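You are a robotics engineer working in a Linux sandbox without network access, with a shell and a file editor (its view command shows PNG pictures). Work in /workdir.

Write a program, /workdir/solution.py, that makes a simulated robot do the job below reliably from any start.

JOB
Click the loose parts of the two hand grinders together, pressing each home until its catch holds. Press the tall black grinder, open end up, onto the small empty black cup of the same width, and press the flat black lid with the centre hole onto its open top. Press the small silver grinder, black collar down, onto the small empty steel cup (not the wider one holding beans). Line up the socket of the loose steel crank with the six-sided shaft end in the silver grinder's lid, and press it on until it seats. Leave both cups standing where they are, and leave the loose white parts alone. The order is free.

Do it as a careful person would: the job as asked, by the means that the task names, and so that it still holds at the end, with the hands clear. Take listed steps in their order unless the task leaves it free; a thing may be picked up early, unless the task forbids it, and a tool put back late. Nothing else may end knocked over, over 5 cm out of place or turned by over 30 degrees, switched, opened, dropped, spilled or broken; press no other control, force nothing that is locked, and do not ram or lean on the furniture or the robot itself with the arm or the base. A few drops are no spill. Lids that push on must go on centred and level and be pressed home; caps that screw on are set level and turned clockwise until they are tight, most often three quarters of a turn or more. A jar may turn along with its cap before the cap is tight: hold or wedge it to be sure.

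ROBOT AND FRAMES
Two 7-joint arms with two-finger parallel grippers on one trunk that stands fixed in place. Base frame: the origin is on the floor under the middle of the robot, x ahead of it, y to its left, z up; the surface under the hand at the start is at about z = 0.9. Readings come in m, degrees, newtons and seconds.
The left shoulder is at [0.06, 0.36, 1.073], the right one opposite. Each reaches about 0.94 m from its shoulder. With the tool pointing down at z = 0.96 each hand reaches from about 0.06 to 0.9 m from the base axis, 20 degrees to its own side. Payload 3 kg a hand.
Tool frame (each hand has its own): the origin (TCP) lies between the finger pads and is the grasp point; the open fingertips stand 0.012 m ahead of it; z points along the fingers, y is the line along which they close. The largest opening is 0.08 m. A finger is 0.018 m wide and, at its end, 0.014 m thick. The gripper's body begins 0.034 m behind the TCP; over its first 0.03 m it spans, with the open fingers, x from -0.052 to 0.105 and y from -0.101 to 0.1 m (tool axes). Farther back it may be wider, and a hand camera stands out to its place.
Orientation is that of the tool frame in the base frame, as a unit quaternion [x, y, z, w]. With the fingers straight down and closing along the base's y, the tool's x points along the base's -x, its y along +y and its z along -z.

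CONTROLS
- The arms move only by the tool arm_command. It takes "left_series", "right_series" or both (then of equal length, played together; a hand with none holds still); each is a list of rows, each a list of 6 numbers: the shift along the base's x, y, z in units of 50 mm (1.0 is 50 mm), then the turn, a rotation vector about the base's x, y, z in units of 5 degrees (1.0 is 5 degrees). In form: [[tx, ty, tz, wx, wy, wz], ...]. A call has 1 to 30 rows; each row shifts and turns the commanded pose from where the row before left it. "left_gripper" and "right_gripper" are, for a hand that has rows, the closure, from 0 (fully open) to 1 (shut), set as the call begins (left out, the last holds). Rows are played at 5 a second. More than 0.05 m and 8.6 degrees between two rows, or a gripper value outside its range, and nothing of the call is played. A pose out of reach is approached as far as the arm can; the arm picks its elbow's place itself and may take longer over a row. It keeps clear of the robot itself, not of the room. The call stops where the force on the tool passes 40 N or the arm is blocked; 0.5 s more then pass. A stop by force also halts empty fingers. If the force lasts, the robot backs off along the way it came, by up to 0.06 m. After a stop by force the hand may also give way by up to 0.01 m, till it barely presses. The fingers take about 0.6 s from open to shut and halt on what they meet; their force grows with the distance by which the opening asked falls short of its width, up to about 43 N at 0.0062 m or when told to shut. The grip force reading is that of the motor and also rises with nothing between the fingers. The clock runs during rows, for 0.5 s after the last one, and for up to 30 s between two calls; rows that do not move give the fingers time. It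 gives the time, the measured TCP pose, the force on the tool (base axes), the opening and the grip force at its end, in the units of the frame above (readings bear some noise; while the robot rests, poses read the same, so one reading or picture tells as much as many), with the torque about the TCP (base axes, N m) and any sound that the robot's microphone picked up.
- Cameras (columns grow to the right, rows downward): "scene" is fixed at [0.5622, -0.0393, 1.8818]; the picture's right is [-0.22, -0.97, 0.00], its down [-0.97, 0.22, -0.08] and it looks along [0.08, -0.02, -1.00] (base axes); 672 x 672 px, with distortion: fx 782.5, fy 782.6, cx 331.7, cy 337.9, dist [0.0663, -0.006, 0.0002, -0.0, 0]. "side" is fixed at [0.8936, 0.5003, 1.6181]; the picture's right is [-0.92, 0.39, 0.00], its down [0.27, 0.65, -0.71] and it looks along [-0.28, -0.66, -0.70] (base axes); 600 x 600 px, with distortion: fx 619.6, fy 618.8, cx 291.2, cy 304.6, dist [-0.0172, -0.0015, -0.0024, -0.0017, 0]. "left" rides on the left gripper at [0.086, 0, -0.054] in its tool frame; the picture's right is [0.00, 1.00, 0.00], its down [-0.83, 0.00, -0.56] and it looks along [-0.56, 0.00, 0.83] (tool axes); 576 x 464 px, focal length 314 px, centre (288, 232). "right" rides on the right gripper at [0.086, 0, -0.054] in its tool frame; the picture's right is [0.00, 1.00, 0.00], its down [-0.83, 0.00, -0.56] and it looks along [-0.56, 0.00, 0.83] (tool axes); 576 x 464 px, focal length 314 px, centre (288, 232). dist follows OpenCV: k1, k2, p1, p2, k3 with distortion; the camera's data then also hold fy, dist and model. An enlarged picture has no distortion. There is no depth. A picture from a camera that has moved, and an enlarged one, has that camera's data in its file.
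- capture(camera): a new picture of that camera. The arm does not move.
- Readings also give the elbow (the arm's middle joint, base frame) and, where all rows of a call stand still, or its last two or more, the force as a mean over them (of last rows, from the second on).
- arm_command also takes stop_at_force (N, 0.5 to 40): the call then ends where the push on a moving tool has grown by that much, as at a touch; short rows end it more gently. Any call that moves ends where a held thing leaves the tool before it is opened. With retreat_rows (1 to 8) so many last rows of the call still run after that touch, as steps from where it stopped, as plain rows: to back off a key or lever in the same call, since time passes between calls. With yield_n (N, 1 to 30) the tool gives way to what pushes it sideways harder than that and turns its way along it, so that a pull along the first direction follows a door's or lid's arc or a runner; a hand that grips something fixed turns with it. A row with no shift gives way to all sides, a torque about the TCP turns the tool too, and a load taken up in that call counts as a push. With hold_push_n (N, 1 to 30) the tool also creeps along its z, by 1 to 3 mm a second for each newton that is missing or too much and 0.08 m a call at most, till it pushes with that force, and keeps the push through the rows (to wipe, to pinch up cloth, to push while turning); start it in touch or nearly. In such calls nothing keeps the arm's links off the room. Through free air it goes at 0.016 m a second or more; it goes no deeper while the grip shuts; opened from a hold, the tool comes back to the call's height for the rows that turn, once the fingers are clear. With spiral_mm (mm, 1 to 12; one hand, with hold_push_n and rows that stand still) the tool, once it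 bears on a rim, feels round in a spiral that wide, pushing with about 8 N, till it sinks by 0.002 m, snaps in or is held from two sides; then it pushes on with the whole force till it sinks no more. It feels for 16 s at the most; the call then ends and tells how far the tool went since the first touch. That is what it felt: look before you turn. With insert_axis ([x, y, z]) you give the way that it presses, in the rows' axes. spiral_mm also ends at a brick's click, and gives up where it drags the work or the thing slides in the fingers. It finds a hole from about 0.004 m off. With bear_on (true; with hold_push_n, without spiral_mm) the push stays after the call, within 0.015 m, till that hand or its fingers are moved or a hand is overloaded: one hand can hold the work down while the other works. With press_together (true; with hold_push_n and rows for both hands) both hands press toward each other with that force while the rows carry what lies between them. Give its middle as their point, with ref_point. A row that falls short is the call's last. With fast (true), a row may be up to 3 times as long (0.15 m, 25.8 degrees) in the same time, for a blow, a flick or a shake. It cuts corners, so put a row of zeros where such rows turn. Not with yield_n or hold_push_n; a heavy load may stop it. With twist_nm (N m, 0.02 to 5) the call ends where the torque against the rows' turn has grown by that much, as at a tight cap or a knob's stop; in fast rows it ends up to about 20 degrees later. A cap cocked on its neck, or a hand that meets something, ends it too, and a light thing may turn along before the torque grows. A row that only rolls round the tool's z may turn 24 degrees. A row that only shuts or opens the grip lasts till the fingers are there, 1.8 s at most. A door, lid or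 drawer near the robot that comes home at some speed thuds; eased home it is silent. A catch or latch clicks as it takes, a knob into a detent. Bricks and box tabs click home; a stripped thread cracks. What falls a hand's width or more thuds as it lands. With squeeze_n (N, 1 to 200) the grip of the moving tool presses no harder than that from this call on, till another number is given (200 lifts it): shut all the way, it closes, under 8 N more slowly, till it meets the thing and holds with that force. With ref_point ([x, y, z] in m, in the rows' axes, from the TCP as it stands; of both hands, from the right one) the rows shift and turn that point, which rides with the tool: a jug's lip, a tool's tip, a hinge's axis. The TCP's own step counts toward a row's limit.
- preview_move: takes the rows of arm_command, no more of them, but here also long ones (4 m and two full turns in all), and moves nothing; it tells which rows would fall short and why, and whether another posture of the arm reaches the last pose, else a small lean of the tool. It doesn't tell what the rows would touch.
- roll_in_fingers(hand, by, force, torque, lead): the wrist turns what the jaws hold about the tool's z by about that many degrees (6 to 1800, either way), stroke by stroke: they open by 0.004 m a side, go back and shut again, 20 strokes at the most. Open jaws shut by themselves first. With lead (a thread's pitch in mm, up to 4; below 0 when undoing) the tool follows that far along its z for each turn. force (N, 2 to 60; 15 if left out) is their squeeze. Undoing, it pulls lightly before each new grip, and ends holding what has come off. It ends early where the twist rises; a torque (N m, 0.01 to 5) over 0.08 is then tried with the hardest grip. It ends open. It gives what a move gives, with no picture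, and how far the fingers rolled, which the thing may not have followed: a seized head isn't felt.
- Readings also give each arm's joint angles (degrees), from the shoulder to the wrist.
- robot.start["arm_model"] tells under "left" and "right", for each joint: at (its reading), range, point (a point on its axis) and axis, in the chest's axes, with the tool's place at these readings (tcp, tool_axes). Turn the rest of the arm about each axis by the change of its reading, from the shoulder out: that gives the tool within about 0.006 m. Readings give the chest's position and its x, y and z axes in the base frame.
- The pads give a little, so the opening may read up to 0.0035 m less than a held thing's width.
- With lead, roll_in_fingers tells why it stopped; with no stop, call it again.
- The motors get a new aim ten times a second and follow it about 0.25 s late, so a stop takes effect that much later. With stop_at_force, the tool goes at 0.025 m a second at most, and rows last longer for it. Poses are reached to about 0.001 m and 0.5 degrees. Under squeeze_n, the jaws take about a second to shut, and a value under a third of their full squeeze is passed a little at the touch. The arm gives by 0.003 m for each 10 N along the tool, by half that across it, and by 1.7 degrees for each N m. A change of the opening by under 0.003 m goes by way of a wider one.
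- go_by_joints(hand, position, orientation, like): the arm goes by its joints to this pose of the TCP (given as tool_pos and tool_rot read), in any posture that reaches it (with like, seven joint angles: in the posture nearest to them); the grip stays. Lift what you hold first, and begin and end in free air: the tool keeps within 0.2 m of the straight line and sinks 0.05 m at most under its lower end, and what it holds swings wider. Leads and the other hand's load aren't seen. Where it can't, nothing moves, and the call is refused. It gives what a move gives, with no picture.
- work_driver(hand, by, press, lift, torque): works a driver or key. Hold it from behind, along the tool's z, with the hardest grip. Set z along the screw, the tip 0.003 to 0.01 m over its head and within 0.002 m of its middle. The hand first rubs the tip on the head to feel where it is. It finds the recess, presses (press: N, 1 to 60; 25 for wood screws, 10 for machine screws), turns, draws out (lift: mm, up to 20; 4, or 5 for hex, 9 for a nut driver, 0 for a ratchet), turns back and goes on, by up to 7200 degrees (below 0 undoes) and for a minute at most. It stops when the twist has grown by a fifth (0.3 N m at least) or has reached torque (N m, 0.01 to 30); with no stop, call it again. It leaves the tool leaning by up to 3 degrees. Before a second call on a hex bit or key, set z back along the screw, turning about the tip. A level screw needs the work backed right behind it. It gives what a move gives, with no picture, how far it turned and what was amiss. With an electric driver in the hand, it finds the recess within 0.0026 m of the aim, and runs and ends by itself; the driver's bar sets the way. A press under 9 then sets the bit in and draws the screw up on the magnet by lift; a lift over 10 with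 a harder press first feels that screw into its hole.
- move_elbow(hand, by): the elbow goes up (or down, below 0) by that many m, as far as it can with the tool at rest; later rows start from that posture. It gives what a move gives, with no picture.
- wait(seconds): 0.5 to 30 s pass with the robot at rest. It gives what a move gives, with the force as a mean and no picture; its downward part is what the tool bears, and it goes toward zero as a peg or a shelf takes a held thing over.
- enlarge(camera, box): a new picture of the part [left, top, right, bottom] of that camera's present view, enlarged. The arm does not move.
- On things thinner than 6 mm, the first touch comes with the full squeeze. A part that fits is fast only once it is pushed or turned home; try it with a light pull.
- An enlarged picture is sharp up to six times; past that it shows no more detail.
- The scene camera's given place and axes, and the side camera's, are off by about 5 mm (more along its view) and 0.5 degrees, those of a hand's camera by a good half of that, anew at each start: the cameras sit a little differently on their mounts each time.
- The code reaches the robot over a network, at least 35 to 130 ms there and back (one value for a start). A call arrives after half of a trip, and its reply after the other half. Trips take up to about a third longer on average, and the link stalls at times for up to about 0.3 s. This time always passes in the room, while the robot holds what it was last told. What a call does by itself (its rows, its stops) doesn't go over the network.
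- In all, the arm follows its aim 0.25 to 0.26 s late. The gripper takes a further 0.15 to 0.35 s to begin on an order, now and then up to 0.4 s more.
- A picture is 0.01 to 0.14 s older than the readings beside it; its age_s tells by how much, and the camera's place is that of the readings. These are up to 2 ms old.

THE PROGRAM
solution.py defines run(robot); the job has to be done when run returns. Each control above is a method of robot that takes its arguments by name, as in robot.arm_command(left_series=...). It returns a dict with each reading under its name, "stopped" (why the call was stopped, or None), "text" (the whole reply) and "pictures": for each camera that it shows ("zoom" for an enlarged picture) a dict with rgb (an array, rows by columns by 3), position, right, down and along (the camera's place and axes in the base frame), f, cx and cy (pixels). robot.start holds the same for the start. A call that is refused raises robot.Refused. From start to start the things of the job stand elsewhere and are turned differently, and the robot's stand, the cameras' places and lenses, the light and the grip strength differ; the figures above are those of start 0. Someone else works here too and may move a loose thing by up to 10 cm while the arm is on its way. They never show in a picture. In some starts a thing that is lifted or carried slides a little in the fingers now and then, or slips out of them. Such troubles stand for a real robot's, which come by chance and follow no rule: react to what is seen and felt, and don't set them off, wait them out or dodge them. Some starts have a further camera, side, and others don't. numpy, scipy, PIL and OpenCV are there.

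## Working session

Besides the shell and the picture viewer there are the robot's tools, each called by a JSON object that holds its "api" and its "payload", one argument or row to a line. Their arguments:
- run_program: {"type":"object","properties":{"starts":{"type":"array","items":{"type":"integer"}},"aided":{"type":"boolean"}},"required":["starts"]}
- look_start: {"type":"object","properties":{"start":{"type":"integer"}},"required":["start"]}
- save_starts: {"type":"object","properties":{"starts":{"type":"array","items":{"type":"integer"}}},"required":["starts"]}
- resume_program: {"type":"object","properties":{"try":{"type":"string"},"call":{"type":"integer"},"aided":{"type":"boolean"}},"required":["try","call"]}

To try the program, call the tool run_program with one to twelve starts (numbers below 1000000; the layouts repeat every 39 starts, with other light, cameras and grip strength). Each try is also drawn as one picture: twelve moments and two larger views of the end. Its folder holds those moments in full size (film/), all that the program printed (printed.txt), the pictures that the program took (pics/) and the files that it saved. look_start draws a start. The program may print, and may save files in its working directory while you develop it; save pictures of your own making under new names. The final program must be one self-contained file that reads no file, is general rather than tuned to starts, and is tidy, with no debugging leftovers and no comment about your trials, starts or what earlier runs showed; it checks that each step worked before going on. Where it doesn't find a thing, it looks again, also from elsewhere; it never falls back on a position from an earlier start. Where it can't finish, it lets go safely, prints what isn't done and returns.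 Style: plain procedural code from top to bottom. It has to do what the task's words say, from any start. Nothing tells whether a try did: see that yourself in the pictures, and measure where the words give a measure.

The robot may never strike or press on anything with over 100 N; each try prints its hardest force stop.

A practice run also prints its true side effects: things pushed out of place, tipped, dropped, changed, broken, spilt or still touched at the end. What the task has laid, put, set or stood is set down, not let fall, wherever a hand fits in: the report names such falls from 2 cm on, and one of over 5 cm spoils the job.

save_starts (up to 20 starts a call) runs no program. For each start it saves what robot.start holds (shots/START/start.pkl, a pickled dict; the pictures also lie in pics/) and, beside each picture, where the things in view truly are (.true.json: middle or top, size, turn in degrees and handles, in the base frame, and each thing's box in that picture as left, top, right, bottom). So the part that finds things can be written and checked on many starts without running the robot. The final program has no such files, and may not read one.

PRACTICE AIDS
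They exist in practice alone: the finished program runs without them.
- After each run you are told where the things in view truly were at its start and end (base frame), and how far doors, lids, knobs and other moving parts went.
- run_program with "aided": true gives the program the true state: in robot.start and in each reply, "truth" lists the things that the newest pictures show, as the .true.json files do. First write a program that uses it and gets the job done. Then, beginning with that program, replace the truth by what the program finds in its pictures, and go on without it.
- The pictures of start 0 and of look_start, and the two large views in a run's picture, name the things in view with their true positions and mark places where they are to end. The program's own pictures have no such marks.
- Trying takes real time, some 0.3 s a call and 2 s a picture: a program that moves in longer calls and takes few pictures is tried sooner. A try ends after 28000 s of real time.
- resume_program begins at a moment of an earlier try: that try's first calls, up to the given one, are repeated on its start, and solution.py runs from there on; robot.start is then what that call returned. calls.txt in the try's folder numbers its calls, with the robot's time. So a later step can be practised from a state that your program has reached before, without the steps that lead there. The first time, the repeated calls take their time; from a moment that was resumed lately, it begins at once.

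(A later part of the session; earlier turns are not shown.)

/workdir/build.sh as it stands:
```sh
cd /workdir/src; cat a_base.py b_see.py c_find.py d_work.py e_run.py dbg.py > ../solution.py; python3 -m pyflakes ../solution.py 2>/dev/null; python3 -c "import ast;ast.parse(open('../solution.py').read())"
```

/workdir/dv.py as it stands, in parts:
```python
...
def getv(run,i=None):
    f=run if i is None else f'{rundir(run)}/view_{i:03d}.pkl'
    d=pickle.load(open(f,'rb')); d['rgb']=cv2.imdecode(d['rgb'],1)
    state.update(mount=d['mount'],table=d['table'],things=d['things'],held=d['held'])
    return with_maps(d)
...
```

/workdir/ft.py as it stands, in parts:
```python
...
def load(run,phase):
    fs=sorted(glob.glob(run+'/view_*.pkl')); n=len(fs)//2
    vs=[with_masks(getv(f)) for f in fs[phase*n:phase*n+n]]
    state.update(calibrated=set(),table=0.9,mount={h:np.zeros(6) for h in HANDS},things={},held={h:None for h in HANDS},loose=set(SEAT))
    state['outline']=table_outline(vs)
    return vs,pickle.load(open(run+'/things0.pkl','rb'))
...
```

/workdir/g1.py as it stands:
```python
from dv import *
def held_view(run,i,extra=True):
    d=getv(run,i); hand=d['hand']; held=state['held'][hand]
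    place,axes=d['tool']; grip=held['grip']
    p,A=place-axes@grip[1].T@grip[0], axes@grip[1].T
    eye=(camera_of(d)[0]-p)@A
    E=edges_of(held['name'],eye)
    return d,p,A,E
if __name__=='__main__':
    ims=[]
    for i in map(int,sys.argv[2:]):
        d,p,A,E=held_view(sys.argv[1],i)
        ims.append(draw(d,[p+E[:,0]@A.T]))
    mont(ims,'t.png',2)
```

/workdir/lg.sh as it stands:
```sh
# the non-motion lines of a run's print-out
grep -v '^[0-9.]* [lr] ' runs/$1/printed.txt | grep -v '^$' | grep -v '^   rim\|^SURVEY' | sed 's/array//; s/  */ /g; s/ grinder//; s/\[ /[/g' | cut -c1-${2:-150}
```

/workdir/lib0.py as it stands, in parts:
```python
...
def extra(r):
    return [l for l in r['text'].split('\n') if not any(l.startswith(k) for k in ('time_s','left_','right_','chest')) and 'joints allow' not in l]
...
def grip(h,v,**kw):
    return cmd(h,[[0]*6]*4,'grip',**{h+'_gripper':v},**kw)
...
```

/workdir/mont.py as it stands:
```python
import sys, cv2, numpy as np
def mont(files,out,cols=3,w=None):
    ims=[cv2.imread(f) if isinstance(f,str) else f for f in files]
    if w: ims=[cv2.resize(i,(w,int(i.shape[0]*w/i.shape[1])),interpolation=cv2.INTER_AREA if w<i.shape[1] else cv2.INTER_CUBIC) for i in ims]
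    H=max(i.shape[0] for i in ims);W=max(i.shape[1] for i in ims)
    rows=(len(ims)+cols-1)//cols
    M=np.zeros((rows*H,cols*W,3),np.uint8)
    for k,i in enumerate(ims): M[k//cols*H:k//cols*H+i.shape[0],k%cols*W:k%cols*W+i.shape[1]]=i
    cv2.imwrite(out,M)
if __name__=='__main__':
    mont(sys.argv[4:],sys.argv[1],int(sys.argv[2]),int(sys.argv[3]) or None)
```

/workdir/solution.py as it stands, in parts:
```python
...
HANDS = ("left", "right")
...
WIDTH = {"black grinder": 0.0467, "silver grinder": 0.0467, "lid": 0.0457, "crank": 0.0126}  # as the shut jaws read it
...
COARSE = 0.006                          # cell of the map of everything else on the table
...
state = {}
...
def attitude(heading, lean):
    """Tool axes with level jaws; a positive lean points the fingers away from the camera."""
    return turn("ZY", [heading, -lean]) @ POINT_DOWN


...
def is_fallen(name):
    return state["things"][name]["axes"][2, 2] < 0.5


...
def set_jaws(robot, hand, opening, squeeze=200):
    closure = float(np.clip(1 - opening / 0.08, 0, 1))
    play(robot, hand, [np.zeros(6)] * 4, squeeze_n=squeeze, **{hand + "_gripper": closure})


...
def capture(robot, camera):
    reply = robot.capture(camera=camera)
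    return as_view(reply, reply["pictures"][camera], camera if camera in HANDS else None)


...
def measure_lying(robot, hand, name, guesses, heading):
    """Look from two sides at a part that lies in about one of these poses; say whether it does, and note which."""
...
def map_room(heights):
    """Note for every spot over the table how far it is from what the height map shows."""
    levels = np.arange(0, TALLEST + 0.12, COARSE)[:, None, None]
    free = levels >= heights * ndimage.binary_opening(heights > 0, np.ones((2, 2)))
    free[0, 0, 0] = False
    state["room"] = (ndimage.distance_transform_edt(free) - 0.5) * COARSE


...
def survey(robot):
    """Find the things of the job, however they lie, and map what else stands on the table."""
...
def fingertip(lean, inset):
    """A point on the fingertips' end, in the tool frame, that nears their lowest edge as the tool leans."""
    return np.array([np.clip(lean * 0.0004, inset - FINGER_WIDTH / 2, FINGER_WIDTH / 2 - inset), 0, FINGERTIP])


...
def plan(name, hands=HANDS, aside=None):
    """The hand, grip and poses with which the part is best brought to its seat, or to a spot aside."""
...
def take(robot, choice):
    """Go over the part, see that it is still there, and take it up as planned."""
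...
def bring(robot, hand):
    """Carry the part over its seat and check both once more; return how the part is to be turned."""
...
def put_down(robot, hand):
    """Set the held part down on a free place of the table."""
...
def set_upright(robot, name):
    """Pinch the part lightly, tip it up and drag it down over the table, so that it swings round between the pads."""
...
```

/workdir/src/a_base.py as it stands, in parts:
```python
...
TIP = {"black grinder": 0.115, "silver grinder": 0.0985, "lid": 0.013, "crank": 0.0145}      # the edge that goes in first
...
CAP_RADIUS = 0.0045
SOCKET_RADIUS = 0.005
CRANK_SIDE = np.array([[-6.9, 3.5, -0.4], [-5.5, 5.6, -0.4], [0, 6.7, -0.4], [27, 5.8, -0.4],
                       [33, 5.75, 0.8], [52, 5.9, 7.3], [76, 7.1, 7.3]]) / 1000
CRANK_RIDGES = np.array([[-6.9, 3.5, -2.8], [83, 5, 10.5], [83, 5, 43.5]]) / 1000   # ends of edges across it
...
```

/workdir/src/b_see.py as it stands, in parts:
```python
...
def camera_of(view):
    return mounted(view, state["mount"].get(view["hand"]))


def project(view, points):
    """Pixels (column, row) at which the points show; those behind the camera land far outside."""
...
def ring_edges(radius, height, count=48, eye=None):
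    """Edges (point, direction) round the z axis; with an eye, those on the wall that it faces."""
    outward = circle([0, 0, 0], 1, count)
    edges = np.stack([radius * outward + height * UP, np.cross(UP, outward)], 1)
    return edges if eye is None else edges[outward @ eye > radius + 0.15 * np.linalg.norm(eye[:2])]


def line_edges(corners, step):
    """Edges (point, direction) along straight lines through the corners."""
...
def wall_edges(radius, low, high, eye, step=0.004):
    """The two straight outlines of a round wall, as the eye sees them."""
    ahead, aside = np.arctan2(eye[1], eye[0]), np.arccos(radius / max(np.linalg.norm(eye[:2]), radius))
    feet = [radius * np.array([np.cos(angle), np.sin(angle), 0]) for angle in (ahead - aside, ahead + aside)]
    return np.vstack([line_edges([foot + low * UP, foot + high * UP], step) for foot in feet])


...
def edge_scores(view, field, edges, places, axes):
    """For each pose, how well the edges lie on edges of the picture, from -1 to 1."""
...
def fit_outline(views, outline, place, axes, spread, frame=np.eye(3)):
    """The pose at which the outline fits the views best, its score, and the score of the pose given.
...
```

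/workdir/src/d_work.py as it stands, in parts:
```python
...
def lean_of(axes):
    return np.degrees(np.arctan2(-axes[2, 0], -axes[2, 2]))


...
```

```bash
cd /workdir && cat > res.py <<'E'
# python3 res.py RUN VIEW [extra.py]: prints the call to resume at, and builds a solution that restores the state of that view
import sys,pickle,re,subprocess
run,vid=sys.argv[1],int(sys.argv[2])
f=f'/workdir/runs/{run}/view_{vid:03d}.pkl'; d=pickle.load(open(f,'rb'))
calls=[l.split() for l in open(f'/workdir/runs/{run}/calls.txt') if l[0].isdigit()]
c=[x for x in calls if x[3]=='arm_command' and float(x[1])<=d['time']+0.051][-1]
print('resume',run,'call',c[:4])
subprocess.run('sh build.sh',shell=True)
s=open('solution.py').read()+f'''
old_begin=begin
def begin(robot):
    old_begin(robot)
    d=pickle.load(open({f!r},'rb'))
    state.update(mount=d['mount'],table=d['table'],things=d['things'],held=d['held'],n=300)
    state.update(d['rest'])
    map_room(d['rest']['heights']*COARSE)
    state['lens']={{h:robot.capture(camera=h)['pictures'][h] for h in HANDS}}
    for k in ('scene','side'):
        try: state['lens'][k]=robot.capture(camera=k)['pictures'][k]
        except robot.Refused: pass
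'''
if len(sys.argv)>3: s+=open(sys.argv[3]).read()
open('solution.py','w').write(s)
E
cat > src/x_g1.py <<'E'
TARGET=[0.036,0,-0.006]
def grips_of(name, aside):
    return [(TARGET - attitude(0, lean) @ fingertip(lean, 0.002), attitude(0, lean)) for lean in range(-25, 41, 5)]
def run(robot):
    begin(robot)
    hand='right'
    for k in range(8):
        try:
            choice=plan('crank',[hand]); set_jaws(robot,hand,0.08)
            if not measure_lying(robot, hand, 'crank', [choice["pick"]], 0):
                survey(robot); 
                if is_fallen('crank'): set_upright(robot,'crank')
                continue
            choice=plan('crank',[hand])
            WIDTH['crank']=0.0112
            take(robot,choice)
            axes=bring(robot,hand)
            print('KEPT')
            state['held'][hand]['aside']=choice['pick'][0][:2]+0.05*choice['pick'][1][:2,0]
            put_down(robot,hand)
        except RuntimeError as e:
            print('ERR',e)
            survey(robot)
            if is_fallen('crank'):
                try: set_upright(robot,'crank')
                except RuntimeError: survey(robot)
    print(' '*3000)
E
sh lg.sh 024_start7 | grep -n 'lying\|shaft' | head -4 | cut -c1-80; python3 res.py 024_start7 55 src/x_g1.py
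```

```text
7: lying crank 18 [660.65 -177.75 915.05] [90.1 11.4 0. ] 0.7 [0.68 0.69 0.69 0.
49: shaft 18.2 0.76 []
50: lying crank 54 [660.24 -177.65 915.5 ] [90.3 11.4 0. ] 0.68 [0.67 0.68 0.67]
56: lying crank 68 [662.16 -188.45 915.33] [89.3 11.4 0. ] 0.67 [0.65 0.66 0.66 
resume 024_start7 call ['169', '361.1', 's', 'arm_command']
```

```bash
cd /workdir && sed -i 's/TARGET=\[0.036,0,-0.006\]/TARGET=[0.036,0,-0.005]/' src/x_g1.py && python3 res.py 024_start7 55 src/x_g1.py
```

```text
resume 024_start7 call ['169', '361.1', 's', 'arm_command']
```

{"api": "resume_program", "payload": {
  "try": "024_start7",
  "call": 169
}}

```text
start 7: the program crashed; ended at 970 s after 270 calls; force stops 0; side effects: grinder crank tipped; grinder crank on the floor; picture: runs/025_start7/film.png
truly, at the start (base frame, m): tall grinder catch cup middle [0.733, 0.101, 0.926], turned -56.0 degrees; tall coffee grinder middle [0.81, 0.01, 0.973], turned 90.0 degrees; small grinder catch cup middle [0.67, -0.317, 0.926], turned -87.0 degrees; small grinder hex drive middle [0.79, -0.25, 0.998], turned 90.0 degrees; small grinder lid middle [0.79, -0.25, 1.0], turned 90.0 degrees; small grinder crank handle middle [0.66, -0.131, 0.902], turned 90.0 degrees; small grinder crank knob middle [0.66, -0.08, 0.923], turned to -0.0 degrees (shut 0.0, open 360.0); small coffee grinder middle [0.79, -0.25, 0.961], turned 90.0 degrees; tall grinder shaft middle [0.81, 0.01, 0.957], turned to -0.0 degrees (shut 0.0, open 360.0); tall grinder lid middle [0.77, 0.28, 0.906], turned 90.0 degrees; plunger middle [0.699, 0.455, 1.023], turned 110.0 degrees; glass succulent planter middle [0.69, -0.56, 0.942], turned 90.0 degrees
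truly, at the end (base frame, m): tall grinder catch cup middle [0.733, 0.103, 0.926], turned -57.0 degrees; tall coffee grinder middle [0.733, 0.103, 1.002], turned 90.0 degrees; small grinder catch cup middle [0.669, -0.317, 0.926], turned -87.0 degrees; small grinder hex drive middle [0.669, -0.317, 1.027], turned 78.0 degrees; small grinder lid middle [0.669, -0.317, 1.03], turned 78.0 degrees; plunger middle [0.699, 0.455, 1.023], turned 110.0 degrees; small coffee grinder middle [0.669, -0.317, 0.99], turned 78.0 degrees; coffee press middle [0.69, 0.48, 0.986], turned 110.0 degrees
truly, parts that move: small grinder crank knob turns from 0 (shut) to 360 (open) degrees: -0 at the start, -0.1 to 0.7 on the way, -0 at the end; tall grinder shaft turns from 0 (shut) to 360 (open) degrees: -0 at the start, -0 to -0 on the way, 0 at the end
.0}  
926.8 l 0.5034 0.3599 1.2451 [-10.    0.2   9.7] F -0.6 1.5 0.1 T 0.01 -0.03 0.04 g 0.0799 e [ 3.4 -0.1  0.1]   
930.0 l 0.5602 0.0988 1.2463 [-0.1  0.3  9.8] F 0.0 0.1 -0.1 T 0.0 0.02 0.03 g 0.0799 e [ 0.2 -1.2  1.3]   
936.6 l 0.76 0.0996 1.245 [-180.     0.1   22. ] F 0.3 -0.6 0.0 T 0.03 0.01 0.01 g 0.0799 e [ 0.  -0.4 -0. ]   
939.9 l 0.7582 0.36 1.2439 [-170.     0.4   21.8] F 0.2 0.0 0.2 T -0.04 -0.01 -0.03 g 0.0799 e [-1.8  0.  -1.1]   
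946.1 l 0.3818 0.3595 1.2481 [-0.2  0.2 -0.2] F -0.3 0.4 -0.6 T -0.03 0.02 0.01 g 0.0799 e [ 1.8 -0.5 -1.9]   
948.2 r 0.3801 -0.3574 1.2491 [0.3 0.2 0.2] F -0.4 0.1 -0.1 T -0.03 -0.01 0.0 g 0.0796 e [ 0.   1.6 -0.5] {'squeeze_n': 200, 'right_gripper': 0.0}  
950.5 r 0.4987 -0.3603 1.2477 [ 9.9 -0.1 10. ] F 0.4 0.1 -0.4 T -0.03 -0.02 0.02 g 0.0796 e [-1.3 -0.3  2.7]   
953.7 r 0.5592 -0.0993 1.2447 [ 0.3  0.3 10.4] F -0.2 -0.1 0.4 T 0.02 0.0 0.01 g 0.0796 e [-0.8  0.7 -0.3]   
960.4 r 0.7606 -0.0985 1.2451 [180.2   0.   22.4] F 0.8 -0.4 0.5 T -0.01 0.0 0.03 g 0.0796 e [0.6 1.5 0.1]   
963.6 r 0.7587 -0.3597 1.2434 [170.1  -0.1  22.2] F 0.0 -0.3 0.8 T 0.0 -0.03 -0.01 g 0.0796 e [-1.3  0.3 -1.6]   
969.8 r 0.3819 -0.3593 1.2493 [ 0.2 -0.1  0.1] F 1.2 -0.2 -0.2 T -0.01 0.03 0.0 g 0.0796 e [ 1.9  0.7 -0.7]   
   found lid [0.734 0.104 1.059] 0.4 0.63
   found silver grinder [ 0.67  -0.316  1.036] 0.44 1.21
Traceback (most recent call last):
  File "solution.py", line 1615, in run
    axes=bring(robot,hand)
  File "solution.py", line 1325, in bring
    travel(robot, hand, place + ahead + (TIP[name] - RISE[name] + 0.03) * UP, axes)
    ~~~~~~^^^^^^^^^^^^^^^^^^^^^^^^^^^^^^^^^^^^^^^^^^^^^^^^^^^^^^^^^^^^^^^^^^^^^^^^^
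  File "solution.py", line 346, in travel
    check_load(hand)
    ~~~~~~~~~~^^^^^^
  File "solution.py", line 360, in check_load
    raise RuntimeError(f"the {held['name']} slipped out of the fingers")
RuntimeError: the crank slipped out of the fingers

During handling of the above exception, another exception occurred:

Traceback (most recent call last):
  File "solution.py", line 1622, in run
    if is_fallen('crank'):
       ~~~~~~~~~^^^^^^^^^
  File "solution.py", line 157, in is_fallen
    return state["things"][name]["axes"][2, 2] < 0.5
           ~~~~~~~~~~~~~~~^^^^^^
KeyError: 'crank'
```

```bash
cd /workdir && sh lg.sh 025_start7 110 | grep -v 'found\|again' | head -40; grep -B2 '^ERR' runs/025_start7/printed.txt | grep -v '^--' | sed 's/  */ /g' | cut -c1-210
```

```text
 lying crank 301 [660.39 -177.71 915.2 ] [90.1 11.4 0. ] 0.74 [0.73 0.74 0.73]
 grip crank 304 tip [-0.21 -0.15 0.6 ] turn [-0. -0.5 0.1] 0.5 0.44 []
ERR the crank slipped out of the fingers
 lying crank 315 [661.26 -190.68 915.29] [90.2 11.4 0. ] 0.69 [0.68 0.69 0.68 0.19 0.24 0.31 0.24 0.25 0.24 0.
 lying crank 317 [661.46 -190.64 915.22] [90.2 11.4 0. ] 0.73 [0.72 0.73 0.72]
 grip crank 320 tip [0.23 -0.18 0.02] turn [-0. 0.3 0. ] 0.46 0.39 []
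ERR the crank slipped out of the fingers
 lying crank 331 [662.47 -198.89 915.07] [91. 11.4 0. ] 0.67 [0.66 0.67 0.65 0.19 0.24 0.29 0.23 0.24 0.23 0.2
 lying crank 333 [662.39 -199.03 915.04] [91.1 11.4 0. ] 0.73 [0.72 0.73 0.72]
 grip crank 336 tip [0.77 -0.38 0.07] turn [-0.2 -0.5 0.2] 0.5 0.28 []
ERR the crank slipped out of the fingers
 lying crank 347 [662.84 -201.16 915.05] [91.1 11.4 0. ] 0.78 [0.76 0.77 0.76 0.18 0.23 0.23 0.28 0.31 0.31 0.
 lying crank 349 [663.11 -201.2 914.75] [91.3 11.4 0. ] 0.74 [0.72 0.73 0.72]
 grip crank 352 tip [-0.56 -0.13 1.44] turn [-0. 0.3 0.1] 0.5 0.35 []
ERR the crank slipped out of the fingers
 lying crank 363 [661.74 -206.79 915.09] [90.6 11.4 0. ] 0.69 [0.67 0.69 0.68 0.19 0.21 0.29 0.31 0.32 0.24 0.
 lying crank 365 [662.06 -206.65 915.25] [90.6 11.4 0. ] 0.73 [0.72 0.73 0.72]
 grip crank 368 tip [0.49 -0.25 -0.13] turn [0. -0.8 0.1] 0.52 0.45 []
 grip crank 369 tip [-2.15 0.11 2.2 ] turn [-0. 2.5 0. ] 0.63 0.48 []
SLID
 grip crank 370 tip [0. -0. 0.] turn [0. 0. 0.] 0.63 0.63 []
KEPT
 grip crank 372 tip [-0.67 0. 0.41] turn [-0. 1.6 0. ] 0.69 0.67 []
 lying crank 373 [620.48 -176.73 915.5 ] [24.4 11.7 0.1] 0.65 [0.55 0.56 0.55]
 grip crank 376 tip [-0.33 0.12 0.2 ] turn [-0.1 1.1 0.1] 0.47 0.38 []
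 grip crank 377 tip [-0.1 -0.19 0.44] turn [0.1 -1.9 -0. ] 0.57 0.49 []
KEPT
 grip crank 379 tip [-3.96 -0.29 4.1 ] turn [0. 6.4 0. ] 0.67 0.42 []
SLID
 grip crank 380 tip [0. -0. -0.] turn [0. 0. 0.] 0.48 0.48 []
 lying crank 381 [622.61 -174.61 914.97] [24.3 11.7 0.1] 0.65 [0.54 0.55 0.54]
 grip crank 384 tip [-0.53 -0.05 0.82] turn [0.1 0. 0.3] 0.44 0.38 []
ERR the crank slipped out of the fingers
Traceback (most recent call last):
 File "solution.py", line 1615, in run
 axes=bring(robot,hand)
 File "solution.py", line 1325, in bring
 travel(robot, hand, place + ahead + (TIP[name] - RISE[name] + 0.03) * UP, axes)
 ~~~~~~^^^^^^^^^^^^^^^^^^^^^^^^^^^^^^^^^^^^^^^^^^^^^^^^^^^^^^^^^^^^^^^^^^^^^^^^^
 File "solution.py", line 346, in travel
389.6 r 0.6602 -0.1402 0.9436 [90.1 -0.4 11.4] F 0.4 -0.3 -0.5 T -0.02 -0.03 -0.04 g 0.011 e [-0.2 0.9 -1.5] 
391.6 r 0.6616 -0.1433 1.0911 [89.4 -0.5 11. ] F 0.6 -0.8 0.6 T 0.07 0.0 -0.01 g 0.0001 e [-41.7 162.4 3.6] stopped in row 7 (right hand): the held thing left the tool; the commanded pose is now the measured on
ERR the crank slipped out of the fingers
 grip crank 320 tip [ 0.23 -0.18 0.02] turn [-0. 0.3 0. ] 0.46 0.39 []
498.9 r 0.6622 -0.1546 0.9449 [90.5 0. 11.4] F -0.1 -0.5 0.8 T 0.01 0.0 0.0 g 0.0 e [ 0.9 -0.6 -0.2] 
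ERR the crank slipped out of the fingers
 grip crank 336 tip [ 0.77 -0.38 0.07] turn [-0.2 -0.5 0.2] 0.5 0.28 []
602.2 r 0.6614 -0.1626 0.9444 [90.9 -0.2 11.7] F 0.2 0.6 0.4 T 0.03 0.01 0.01 g 0.0 e [-0.3 -0.1 -0.2] stopped in row 6 (right hand): the held thing left the tool; the commanded pose is now the measured one 
ERR the crank slipped out of the fingers
 grip crank 352 tip [-0.56 -0.13 1.44] turn [-0. 0.3 0.1] 0.5 0.35 []
707.9 r 0.6618 -0.1652 0.9439 [91.3 -0.1 11.4] F 0.3 -0.4 0.4 T -0.04 0.0 -0.02 g 0.0003 e [-0.5 -0.6 -0.4] stopped in row 6 (right hand): the held thing left the tool; the commanded pose is now the measured on
ERR the crank slipped out of the fingers
914.8 r 0.6552 -0.1596 0.9439 [24.4 -0.1 11.6] F 0.1 0.1 -1.2 T -0.01 -0.02 -0.01 g 0.0114 e [-0.8 -0.2 -0.6] 
917.2 r 0.6817 -0.237 1.0902 [21.3 0.3 5.7] F 0.3 -0.7 -0.5 T 0.11 0.03 0.0 g 0.0001 e [-21.8 68.7 2.9] stopped in row 9 (right hand): the held thing left the tool; the commanded pose is now the measured one ['
ERR the crank slipped out of the fingers
```

View /workdir/runs/025_start7/film.png

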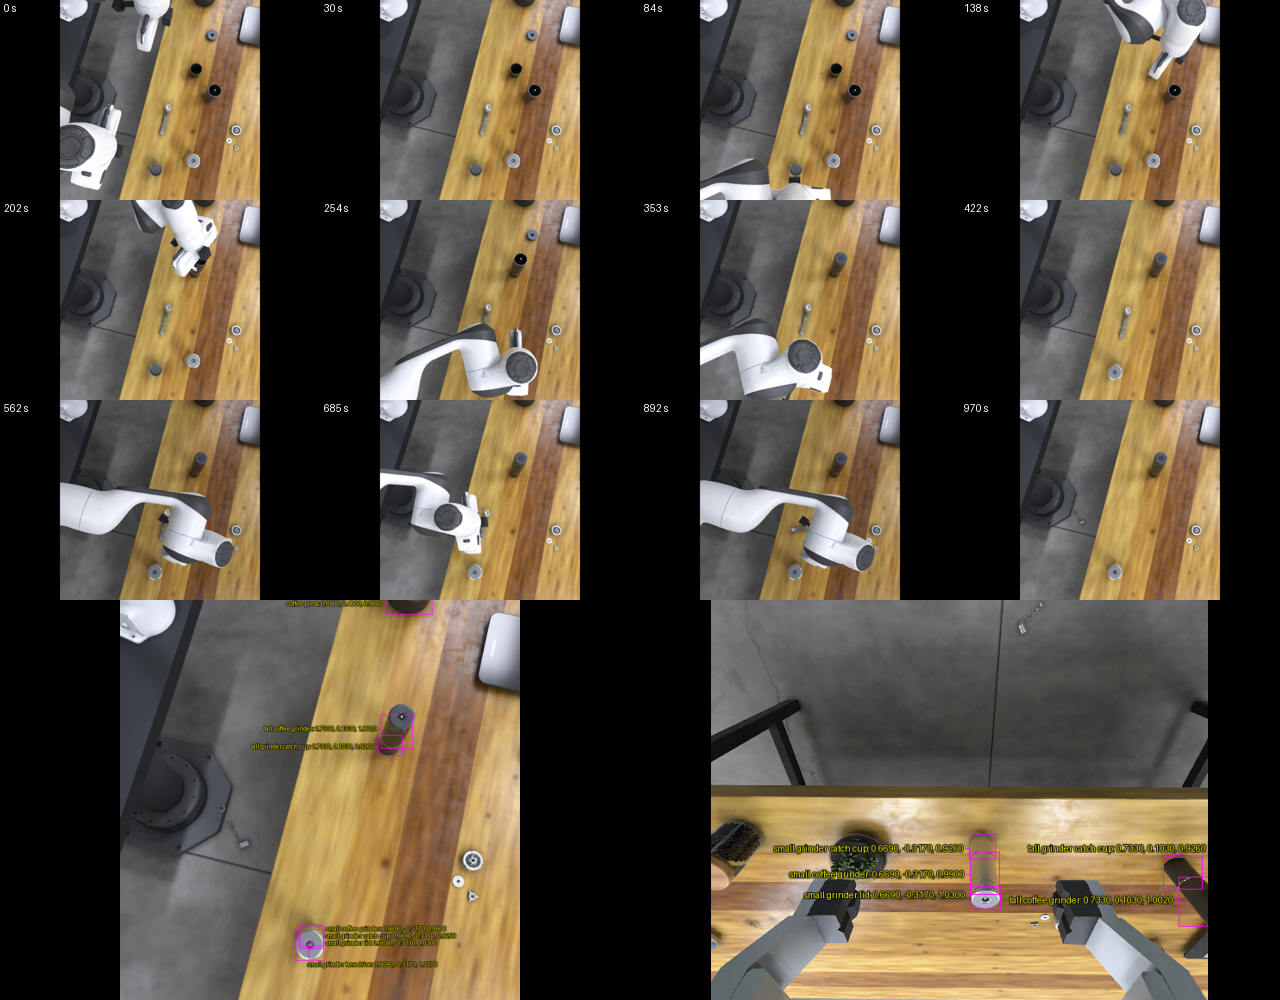

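```bash
cd /workdir && cat > g2.py <<'E'
from dv import *
from g1 import held_view
def canon(d,centre,half=(70,110),k=2.0,F=800):
    # resample about a tool-frame point with a fixed virtual lens
    place,axes=d['tool']; c=project(d,place+axes@centre)
    s=d['f']/F
    u,v=np.meshgrid(np.arange(-half[0],half[0],1/k),np.arange(-half[1],half[1],1/k))
    return cv2.remap(d['rgb'][:,:,::-1].copy(),(c[0]+u*s).astype(np.float32),(c[1]+v*s).astype(np.float32),cv2.INTER_CUBIC)
if __name__=='__main__':
    rows=[]
    for a in sys.argv[1:]:
        run,ids=a.split(':'); c=None
        for i in map(int,ids.split(',')):
            d,p,A,E=held_view(run,i)
            if c is None: c=(p+A@[0,0,-0.004]-d['tool'][0])@d['tool'][1]
            im=canon(d,c,k=1.5)
            for y in range(0,im.shape[0],30): im[y,::6]=(255,0,255)
            cv2.putText(im,run[-2:]+':'+str(i),(2,14),0,.5,(255,255,0),1); rows.append(im)
    mont(rows,'t.png',6)
E
python3 g2.py 024_start2:100,101 024_start2:107,108,110,112 024_start2:172,173,175,178 024_start8:56,57 024_start5:216,217,220 024_start5:57,58,61
```

```text
(no output)
```

View /workdir/t.png

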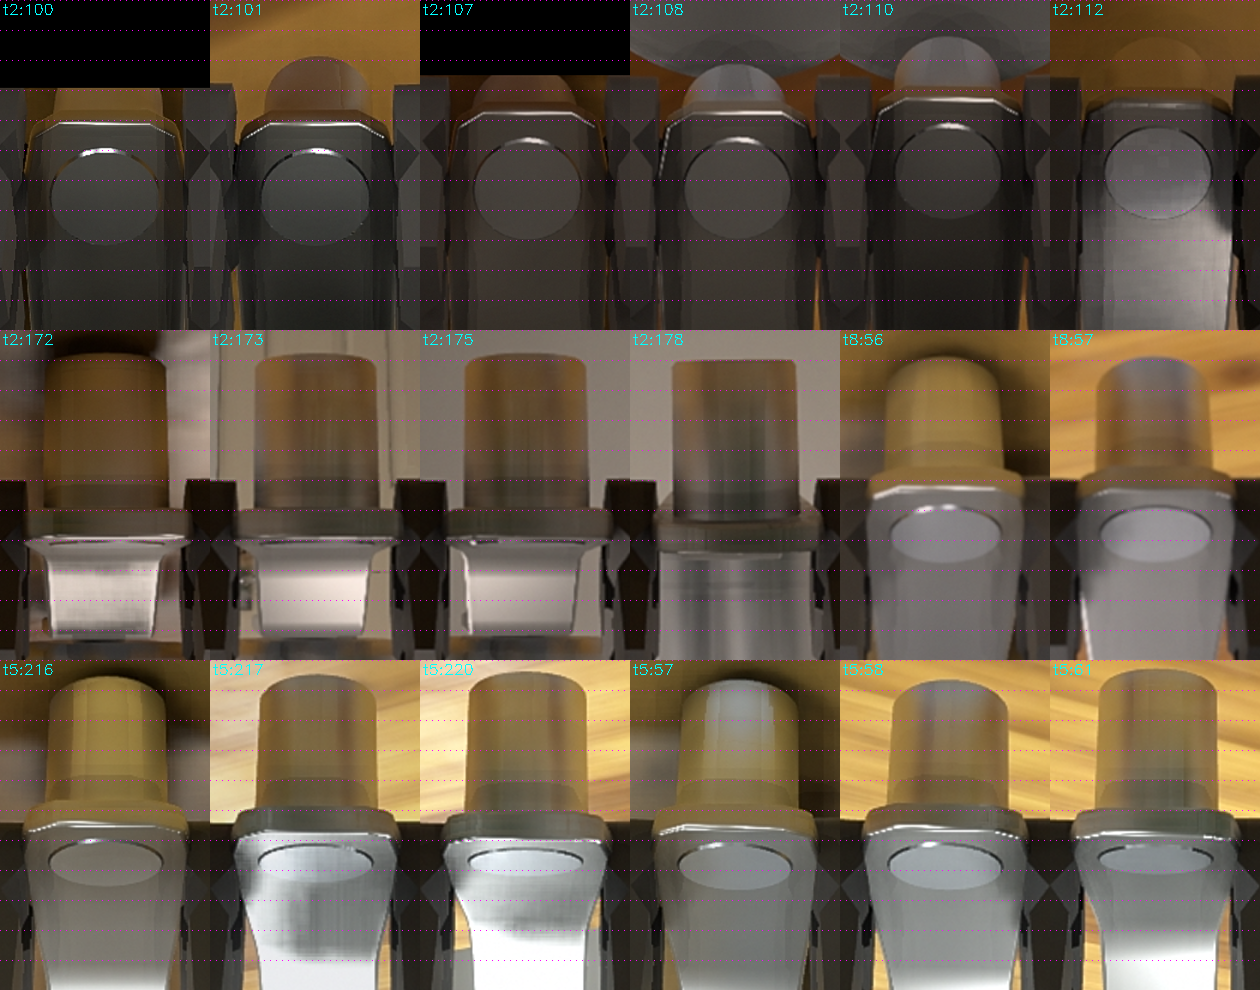

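```bash
cd /workdir && cat > g3.py <<'E'
from dv import *
from g1 import held_view
import re
def grasp_views():
    out=[]
    for f in sorted(glob.glob('runs/02[34]_start*/printed.txt')):
        run=f.split('/')[1]; prev=''
        for l in open(f):
            if l.startswith('   again') or l.startswith('   grip') or l.startswith('FEEL'):
                m=re.match(r'   grip crank (\d+)',l)
                if m and prev.startswith('   again crank'): out.append([run,int(m[1])])
                elif m and out and out[-1][0]==run and len(out[-1])==2 and int(m[1])==out[-1][1]+1: out[-1].append(int(m[1]))
                prev=l
    return out
if __name__=='__main__':
    G=grasp_views(); print(len(G))
    offs=np.arange(-1.2,1.21,0.1)/1000
    def prof(d,p,A,pts,tang,nrm):
        # gradient magnitude across the edge, for model offsets along nrm
        P=p+(pts[None]+offs[:,None,None]*nrm[None])@A.T
        E=np.array([edge_scores(d,d['edges'],np.stack([pts+o*nrm,tang],1),p[None],A[None])[0] for o in offs])
        return E
    acc={}
    for g in G:
      for i in g[1:3]:
        d,p,A,E=held_view(g[0],i); eye=(camera_of(d)[0]-p)@A
        lean=round(lean_of(state['held'][d['hand']]['grip'][1]))
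        if not -10<=lean<=20: continue
        def side(x0,x1):
            x=np.linspace(x0,x1,6)/1000; y=np.interp(x,CRANK_SIDE[:,0],CRANK_SIDE[:,1]); z=np.interp(x,CRANK_SIDE[:,0],CRANK_SIDE[:,2])
            P=np.c_[x,y,z]; T=np.gradient(P,axis=0); T/=np.linalg.norm(T,axis=1)[:,None]
            return np.vstack([P,P*[1,-1,1]]),np.vstack([T,T*[1,-1,1]]),np.repeat([[0,1,0],[0,-1,0]],6,0)
        groups={f'side{a}':side(a,b) for a,b in ((-5,-1),(1,9),(10,18),(19,26),(28,33),(35,50),(54,74))}
        W=wall_edges(0.005,-0.0135,-0.007,eye,0.001); groups['wall']=(W[:,0],W[:,1],W[:,0]*[1,1,0]/0.005)
        R=ring_edges(0.0045,0,24); s=np.abs(R[:,0,1])>0.0035; groups['capY']=(R[s,0],R[s,1],R[s,0]/0.0045)
        for k,v in groups.items():
            q=prof(d,p,A,*v); acc.setdefault((k,i-g[1]),[]).append(q)
    print('           ',' '.join('%4.1f'%(o*1000) for o in offs))
    for k,v in sorted(acc.items()): print('%-9s %d'%k,' '.join('%4d'%(x*100) for x in np.mean(v,0)),len(v))
E
python3 g3.py
```

```text
31
            -1.2 -1.1 -1.0 -0.9 -0.8 -0.7 -0.6 -0.5 -0.4 -0.3 -0.2 -0.1  0.0  0.1  0.2  0.3  0.4  0.5  0.6  0.7  0.8  0.9  1.0  1.1  1.2
capY      0    7   10   13   14   14   15   18   20   24   30   36   35   29   24   20   15   10    8    6    4    1    0    0    0    1 22
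capY      1    7    7    7    8    9   11   12   14   18   25   30   28   22   19   18   12    5    0    0    0    3    6    8    8    7 15
side-5    0    4    2    1    2    3    4    6    9   16   26   37   45   49   45   38   30   23   18   14   11    8    6    4    3    2 22
side-5    1   12   14   16   18   21   21   18   17   23   33   45   54   54   47   35   25   19   14   11    7    5    4    4    3    3 15
side1     0    1    2    3    4    6    9   16   28   42   50   51   44   34   28   26   25   25   26   25   22   17   14   12   11   10 22
side1     1    9   13   16   16   15   17   24   38   52   59   57   44   29   20   18   17   17   19   20   20   19   17   16   14   13 15
side10    0    9    7    6    6    5    5    6    9   13   21   33   43   51   54   52   47   42   38   37   37   39   40   39   38   35 22
side10    1    2    3    4    5    8   12   15   18   26   39   53   60   58   51   45   39   37   36   36   36   34   34   34   33   32 15
side19    0    4    3    1    0    0    0    2    7   13   23   35   44   50   56   59   54   45   36   31   28   29   31   34   38   43 22
side19    1   -9   -9   -8   -5    0    5   12   21   32   45   54   56   54   52   50   43   35   29   28   30   33   35   36   38   39 15
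side28    0  -19  -18  -17  -14  -11   -6    1   13   25   40   52   58   59   57   55   51   43   32   21   14    9    7    8   10   13 22
side28    1   -9   -9   -8   -6   -3    2   12   24   37   49   57   59   59   58   54   46   34   21   11    3   -3   -6   -6   -1    4 15
side35    0   -9   -8   -7   -5   -2    2   10   21   33   42   50   57   60   60   55   51   44   36   26   18   13   10    9    9    9 22
side35    1   -8   -7   -6   -3    0    7   16   26   37   47   51   54   54   54   50   43   34   21   12    5    0   -3   -6   -8   -9 15
side54    0   -3   -3   -2   -1    1    4    9   16   21   25   27   31   37   41   42   41   38   36   33   29   24   21   19   17   17 22
side54    1    2    6    9   10   12   16   21   27   30   32   37   41   44   45   43   40   37   32   27   21   15    9    5    1   -1 15
wall      0   28   26   25   25   26   28   27   24   20   25   42   62   69   54   30   11    0   -3   -6   -7   -8   -9   -9   -9   -7 22
wall      1   18   19   21   23   25   23   19   15   16   27   47   66   70   54   29    8   -2   -8  -11  -13  -13  -13  -12  -12  -11 15
```

```bash
cd /workdir && cat > g4.py <<'E'
from dv import *
from g1 import held_view
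from g3 import grasp_views
G=grasp_views()
offs=np.arange(-4,18,0.05)/1000
rows=[]
for g in G:
  for i in g[1:3]:
    d,p,A,E=held_view(g[0],i); eye=(camera_of(d)[0]-p)@A
    lean=lean_of(state['held'][d['hand']]['grip'][1])
    s=-eye/np.linalg.norm(eye); n=np.array([s[2],0,-s[0]])   # perpendicular to the sight, pointing to the tip
    t=np.arange(-14,18,0.04)/1000
    P=p+(t[:,None,None]*n+np.linspace(-0.0006,0.0006,7)[None,:,None]*np.array([0,1,0]))@A.T
    uv=project(d,P).astype(np.float32)
    im=cv2.remap(d['rgb'][:,:,::-1].copy(),uv[...,0],uv[...,1],cv2.INTER_CUBIC).mean(1)
    col=np.repeat(im[:,None],16,1)
    def at(q):
        r=np.array(q)-eye; r=r*np.linalg.norm(eye)/(r@s); return r@n
    col=np.concatenate([col,np.zeros((len(t),6,3))],1)
    for q,c in (([-0.005,0,-0.0145],(0,0,255)),([-0.0069,0,-0.0028],(0,255,0)),([-0.0069,0,-0.0004],(0,255,0)),([-0.0045,0,0],(255,255,0)),([0.0045,0,0],(255,255,0))):
        k=int(round((at(q)-t[0])/0.00004))
        if 0<=k<len(t): col[k,12:]=c
    col=col[::-1].astype(np.uint8).copy(); cv2.putText(col,str(round(lean)),(0,795),0,.33,(255,255,255))
    rows.append((round(lean),len(rows),col))
rows.sort(key=lambda r:r[:2])
cv2.imwrite('t.png',np.hstack([r[2] for r in rows]))
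E
python3 g4.py
```

```text
(no output)
```

View /workdir/t.png

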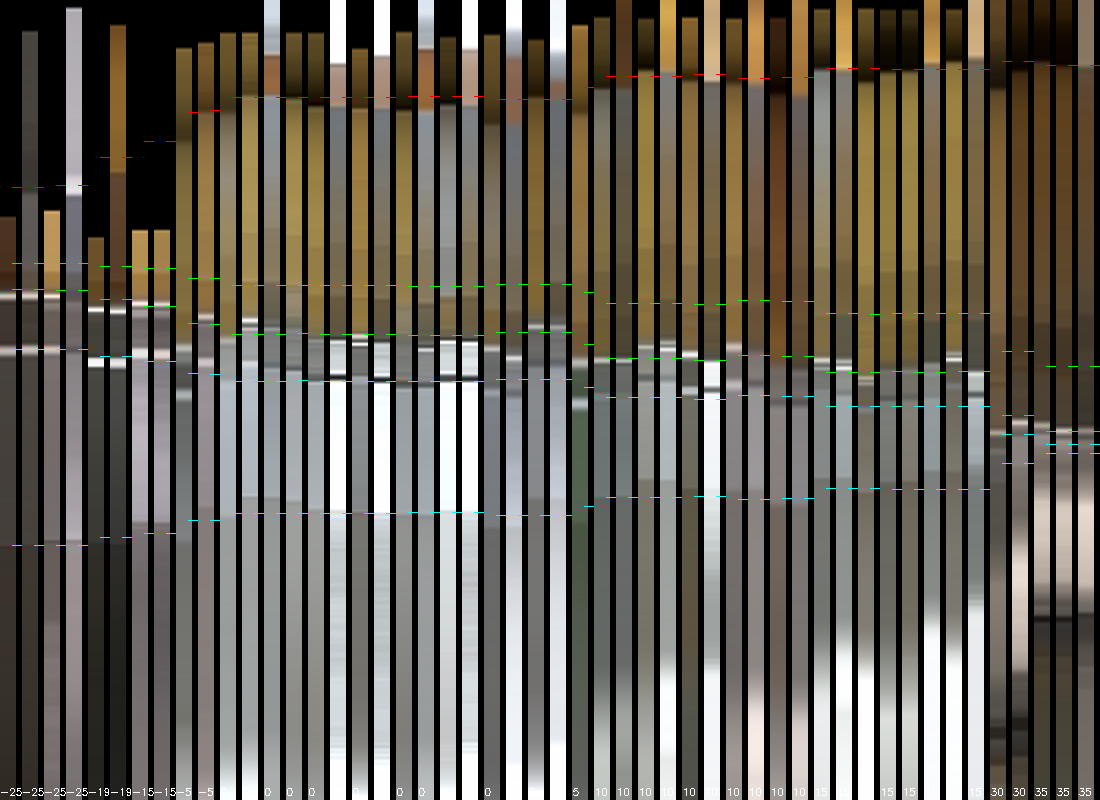

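```bash
cd /workdir && cat > g5.py <<'E'
from dv import *
from g1 import held_view
from g3 import grasp_views
import re
def crank_edges2(eye):
    sides = np.vstack([(CRANK_SIDE * [1, -1, 1])[::-1], CRANK_SIDE])
    edges = [ring_edges(CAP_RADIUS, 0, 40), line_edges(sides[3:-3], 0.001),
             line_edges(sides[:4], 0.003), line_edges(sides[-4:], 0.003)]
    if eye[2] < -2.2*eye[0]:
        S=np.vstack([wall_edges(SOCKET_RADIUS, -TIP["crank"], -0.005, eye, 0.001), ring_edges(SOCKET_RADIUS, -TIP["crank"], 48, eye)])
        # hidden under the head
        q=S[:,0]+(eye-S[:,0])*((-0.0028-S[:,0,2])/(eye[2]-S[:,0,2]))[:,None]
        edges.append(S[q[:,0]<-0.0065])
    if eye[2] < -eye[0]:
        edges += [line_edges([end * [1, -1, 1], end], 0.001) for end in CRANK_RIDGES]
    edges = np.vstack(edges)
    sight = (edges[:, 0] - eye) / np.linalg.norm(edges[:, 0] - eye, axis=1, keepdims=True)
    edges=edges[np.abs((sight * edges[:, 1]).sum(1)) < 0.98]
    P=edges[:,0]
    return edges[~((np.abs(P[:,1])>0.0058)&(P[:,0]<0.016)&(P[:,0]>-0.0062))]
G=grasp_views()
def one(g):
    run=g[0]; d,p,A,E=held_view(run,g[1]); grip=state['held'][d['hand']]['grip']; out=[]
    ids=[int(m) for m in re.findall(r'grip crank (\d+)',open(f'runs/{run}/printed.txt').read())]
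    ids=ids[ids.index(g[1]):]; nxt=[h[1] for h in G if h[0]==run and h[1]>g[1]]
    ids=[i for i in ids if not nxt or i<nxt[0]][:5]
    if len(ids)<2: return
    s=f'{run[-6:]} L{lean_of(grip[1]):3.0f} '
    for i in ids:
        d=getv(run,i); place,axes=d['tool']; p,A=place-axes@grip[1].T@grip[0], axes@grip[1].T
        f=fit_outline([d],crank_edges2,p,A,[XS,0.0003,0.004,0.2,15,0.2],A)
        o=(f[0]-p)@A*1000; r=Rotation.from_matrix(A.T@f[1]).as_rotvec(degrees=True)[1]
        s+=f'| {i:3d} {o[0]:4.1f} {o[2]:4.1f} {r:4.1f}d {f[2]:.2f} '
    return s
XS=float(sys.argv[1])/1000
from multiprocessing import Pool
for s in Pool(2).map(one,G):
    if s: print(s)
E
python3 g5.py 4; python3 g5.py 0
```

```text
start0 L 10 |  61  1.9 -0.8 -0.4d 0.55 |  62  1.7 -0.7 -0.1d 0.48 
start2 L-19 | 100  0.1  0.4  1.7d 0.44 | 101  1.2 -1.0 -0.3d 0.56 
start2 L-25 | 107  0.4 -0.5  0.2d 0.44 | 108  0.7 -1.0  0.3d 0.53 | 110 -0.8 -0.9  6.6d 0.57 | 111 -0.3 -1.9  6.6d 0.52 | 112 -0.2 -2.1  6.8d 0.51 
start2 L 35 | 172  1.5 -0.2 -1.0d 0.60 | 173  1.9 -0.3  1.1d 0.57 | 175  1.9 -0.3  1.3d 0.57 | 176  2.2 -0.4  1.2d 0.54 | 178  0.8 -0.1  9.1d 0.51 
start3 L -0 |  56 -1.7  0.5  0.5d 0.50 |  57  2.1 -2.2  0.3d 0.55 |  58  1.8 -1.9 -0.4d 0.55 |  60  1.8 -2.0  0.4d 0.56 |  62  1.4 -1.6  1.2d 0.55 
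start3 L -0 | 100 -0.2  0.1  1.9d 0.45 | 101  2.5 -1.9  0.6d 0.53 | 102  2.1 -1.5 -0.0d 0.49 | 104  1.3 -1.2  2.3d 0.55 | 105  1.0 -1.0  2.1d 0.55 
start3 L -0 | 128 -0.7  0.6  2.5d 0.49 | 129  2.3 -1.5  0.3d 0.56 | 130  1.7 -1.1  0.0d 0.54 | 132  0.5 -0.8  2.3d 0.55 | 133  0.6 -0.8  2.4d 0.57 
start3 L  0 | 156 -0.6  0.6  2.4d 0.47 | 157  2.1 -1.2 -0.2d 0.55 | 159 -1.0 -1.3  5.0d 0.55 | 160 -0.8 -1.5  5.0d 0.58 | 162 -2.1 -1.5  6.5d 0.59 
start3 L  0 | 183 -0.2  0.1  1.9d 0.51 | 184  2.0 -1.4  0.3d 0.56 
start5 L 15 |  57 -1.5  0.1 -0.5d 0.54 |  58  2.1 -1.2 -0.5d 0.56 |  59  2.0 -1.2 -0.6d 0.56 |  61  2.0 -1.9  8.1d 0.57 |  62  1.8 -1.8  8.1d 0.53 
start5 L 10 |  85 -2.1  0.3  0.2d 0.52 |  86  2.0 -1.7 -0.5d 0.60 |  87  2.0 -1.7 -0.4d 0.60 |  89  2.0 -1.7  0.5d 0.60 |  91  2.3 -1.7  1.3d 0.59 
start5 L 10 | 143 -0.7 -0.1 -0.4d 0.52 | 144  2.4 -1.4 -0.7d 0.62 | 145  2.4 -1.4 -0.7d 0.61 | 147 -1.2 -0.5  7.0d 0.47 | 148 -2.2 -0.0  9.5d 0.41 
start5 L 15 | 189 -4.7  1.6  2.6d 0.45 | 190  1.9 -1.3  1.9d 0.58 | 191  2.2 -1.4  1.9d 0.59 | 193  2.0 -1.4  2.0d 0.64 | 195  1.8 -1.7  5.0d 0.59 
start5 L 15 | 216  1.7 -1.4 -0.6d 0.60 | 217  1.8 -1.4  3.8d 0.63 | 218  2.0 -1.5  3.7d 0.62 | 220  1.9 -1.6  8.8d 0.62 | 221  1.7 -1.5  8.8d 0.54 
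start6 L  0 |  56  2.3 -0.8 -0.2d 0.48 |  57  1.8 -0.4  0.2d 0.47 |  58  1.5 -0.1  0.3d 0.46 |  60  0.8  0.3  0.7d 0.48 |  61  2.1 -0.8  0.9d 0.52 
start6 L  0 |  83  1.5 -1.7 -0.4d 0.52 |  84  1.5 -1.8 -0.6d 0.54 
start7 L-25 | 111  1.8 -3.3  0.2d 0.43 | 112  2.5 -4.5  0.7d 0.52 
start8 L 10 |  56 -1.4  0.3  0.2d 0.59 |  57  2.6 -1.7 -0.3d 0.62 |  58  2.9 -1.9 -0.4d 0.61 |  60  2.6 -1.7  0.5d 0.61 |  62  2.5 -1.7  1.1d 0.61 
start8 L 10 |  82  1.8 -0.5  0.0d 0.57 |  83  2.3 -0.8 -0.3d 0.62 
start0 L 10 |  61 -0.0 -0.1 -0.2d 0.49 |  62  0.0  0.1  0.3d 0.45 
start2 L-19 | 100 -0.0  0.5  2.0d 0.43 | 101 -0.0  0.3 -2.5d 0.52 
start2 L-25 | 107  0.0 -0.0 -0.6d 0.40 | 108 -0.0 -0.1 -1.3d 0.51 | 110 -0.0 -2.5  6.9d 0.53 | 111  0.0 -2.6  6.4d 0.49 | 112 -0.0 -2.5  6.9d 0.51 
start2 L 35 | 172  0.0  0.2 -0.7d 0.55 | 173  0.0 -0.0  1.3d 0.53 | 175 -0.0  0.0  1.4d 0.53 | 176  0.0  0.0  1.6d 0.54 | 178  0.0 -0.0  9.1d 0.50 
start3 L -0 |  56 -0.0 -0.7  2.2d 0.50 |  57  0.0 -0.7  1.1d 0.47 |  58 -0.0 -0.7  1.3d 0.48 |  60 -0.0 -0.7  1.6d 0.49 |  62 -0.0 -0.6  2.0d 0.51 
start3 L -0 | 100  0.0 -0.1  1.7d 0.46 | 101 -0.0  0.2 -1.9d 0.46 | 102  0.0 -0.0  1.5d 0.46 | 104  0.0 -0.1  1.2d 0.51 | 105  0.0 -0.1  1.8d 0.51 
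start3 L -0 | 128  0.0  0.1  1.9d 0.50 | 129 -0.0  0.1  2.1d 0.49 | 130 -0.0  0.3 -1.9d 0.48 | 132  0.0 -0.3  2.3d 0.54 | 133  0.0 -0.3  1.9d 0.54 
start3 L  0 | 156  0.0  0.2  2.0d 0.51 | 157 -0.0  0.4 -1.9d 0.43 | 159  0.0 -2.1  4.7d 0.52 | 160  0.0 -2.1  5.1d 0.55 | 162  0.0 -3.1  6.4d 0.44 
start3 L  0 | 183 -0.0 -0.1  2.0d 0.51 | 184 -0.0  0.4 -0.5d 0.51 
start5 L 15 |  57 -0.0 -0.6 -0.8d 0.50 |  58 -0.0 -0.4 -0.1d 0.47 |  59  0.0 -0.4 -0.2d 0.47 |  61 -0.0 -1.1  8.3d 0.47 |  62  0.0 -1.1  8.3d 0.43 
start5 L 10 |  85  0.0 -0.8 -0.4d 0.45 |  86 -0.0 -0.7  0.0d 0.52 |  87  0.0 -0.8  0.1d 0.51 |  89  0.0 -0.7  0.9d 0.51 |  91  0.0 -0.6  1.8d 0.50 
start5 L 10 | 143  0.0 -0.2  1.8d 0.54 | 144 -0.0 -0.2 -0.1d 0.46 | 145  0.0 -0.3 -0.2d 0.49 | 147  0.0 -1.1  6.8d 0.50 | 148  0.0 -1.1  6.8d 0.51 
start5 L 15 | 189  0.0 -0.3  1.8d 0.42 | 190 -0.0 -0.5  2.2d 0.48 | 191  0.0 -0.5  2.2d 0.48 | 193  0.0 -0.6  3.7d 0.53 | 195  0.0 -0.9  5.3d 0.49 
start5 L 15 | 216 -0.0 -0.7  2.0d 0.52 | 217 -0.0 -0.6  3.9d 0.52 | 218 -0.0 -0.6  4.1d 0.49 | 220 -0.0 -0.7  9.1d 0.50 | 221  0.0 -0.8  9.1d 0.44 
start6 L  0 |  56  0.0  0.8  1.9d 0.44 |  57 -0.0  1.2 -0.1d 0.41 |  58 -0.0  1.2 -0.0d 0.41 |  60 -0.0  1.0 -0.2d 0.42 |  61  0.0  1.1  0.8d 0.42 
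start6 L  0 |  83  0.0 -0.7  2.2d 0.51 |  84  0.0 -0.8  1.4d 0.48 
start7 L-25 | 111  0.0  0.4 -1.2d 0.38 | 112 -0.0 -0.8 -3.6d 0.49 
start8 L 10 |  56  0.0 -0.5 -0.2d 0.55 |  57  0.0 -0.1 -2.4d 0.52 |  58  0.0 -0.1 -2.1d 0.51 |  60 -0.0 -0.3  1.1d 0.50 |  62  0.0 -0.3  1.7d 0.51 
start8 L 10 |  82 -0.0  0.6 -2.8d 0.54 |  83 -0.0  0.7 -1.9d 0.55 
```

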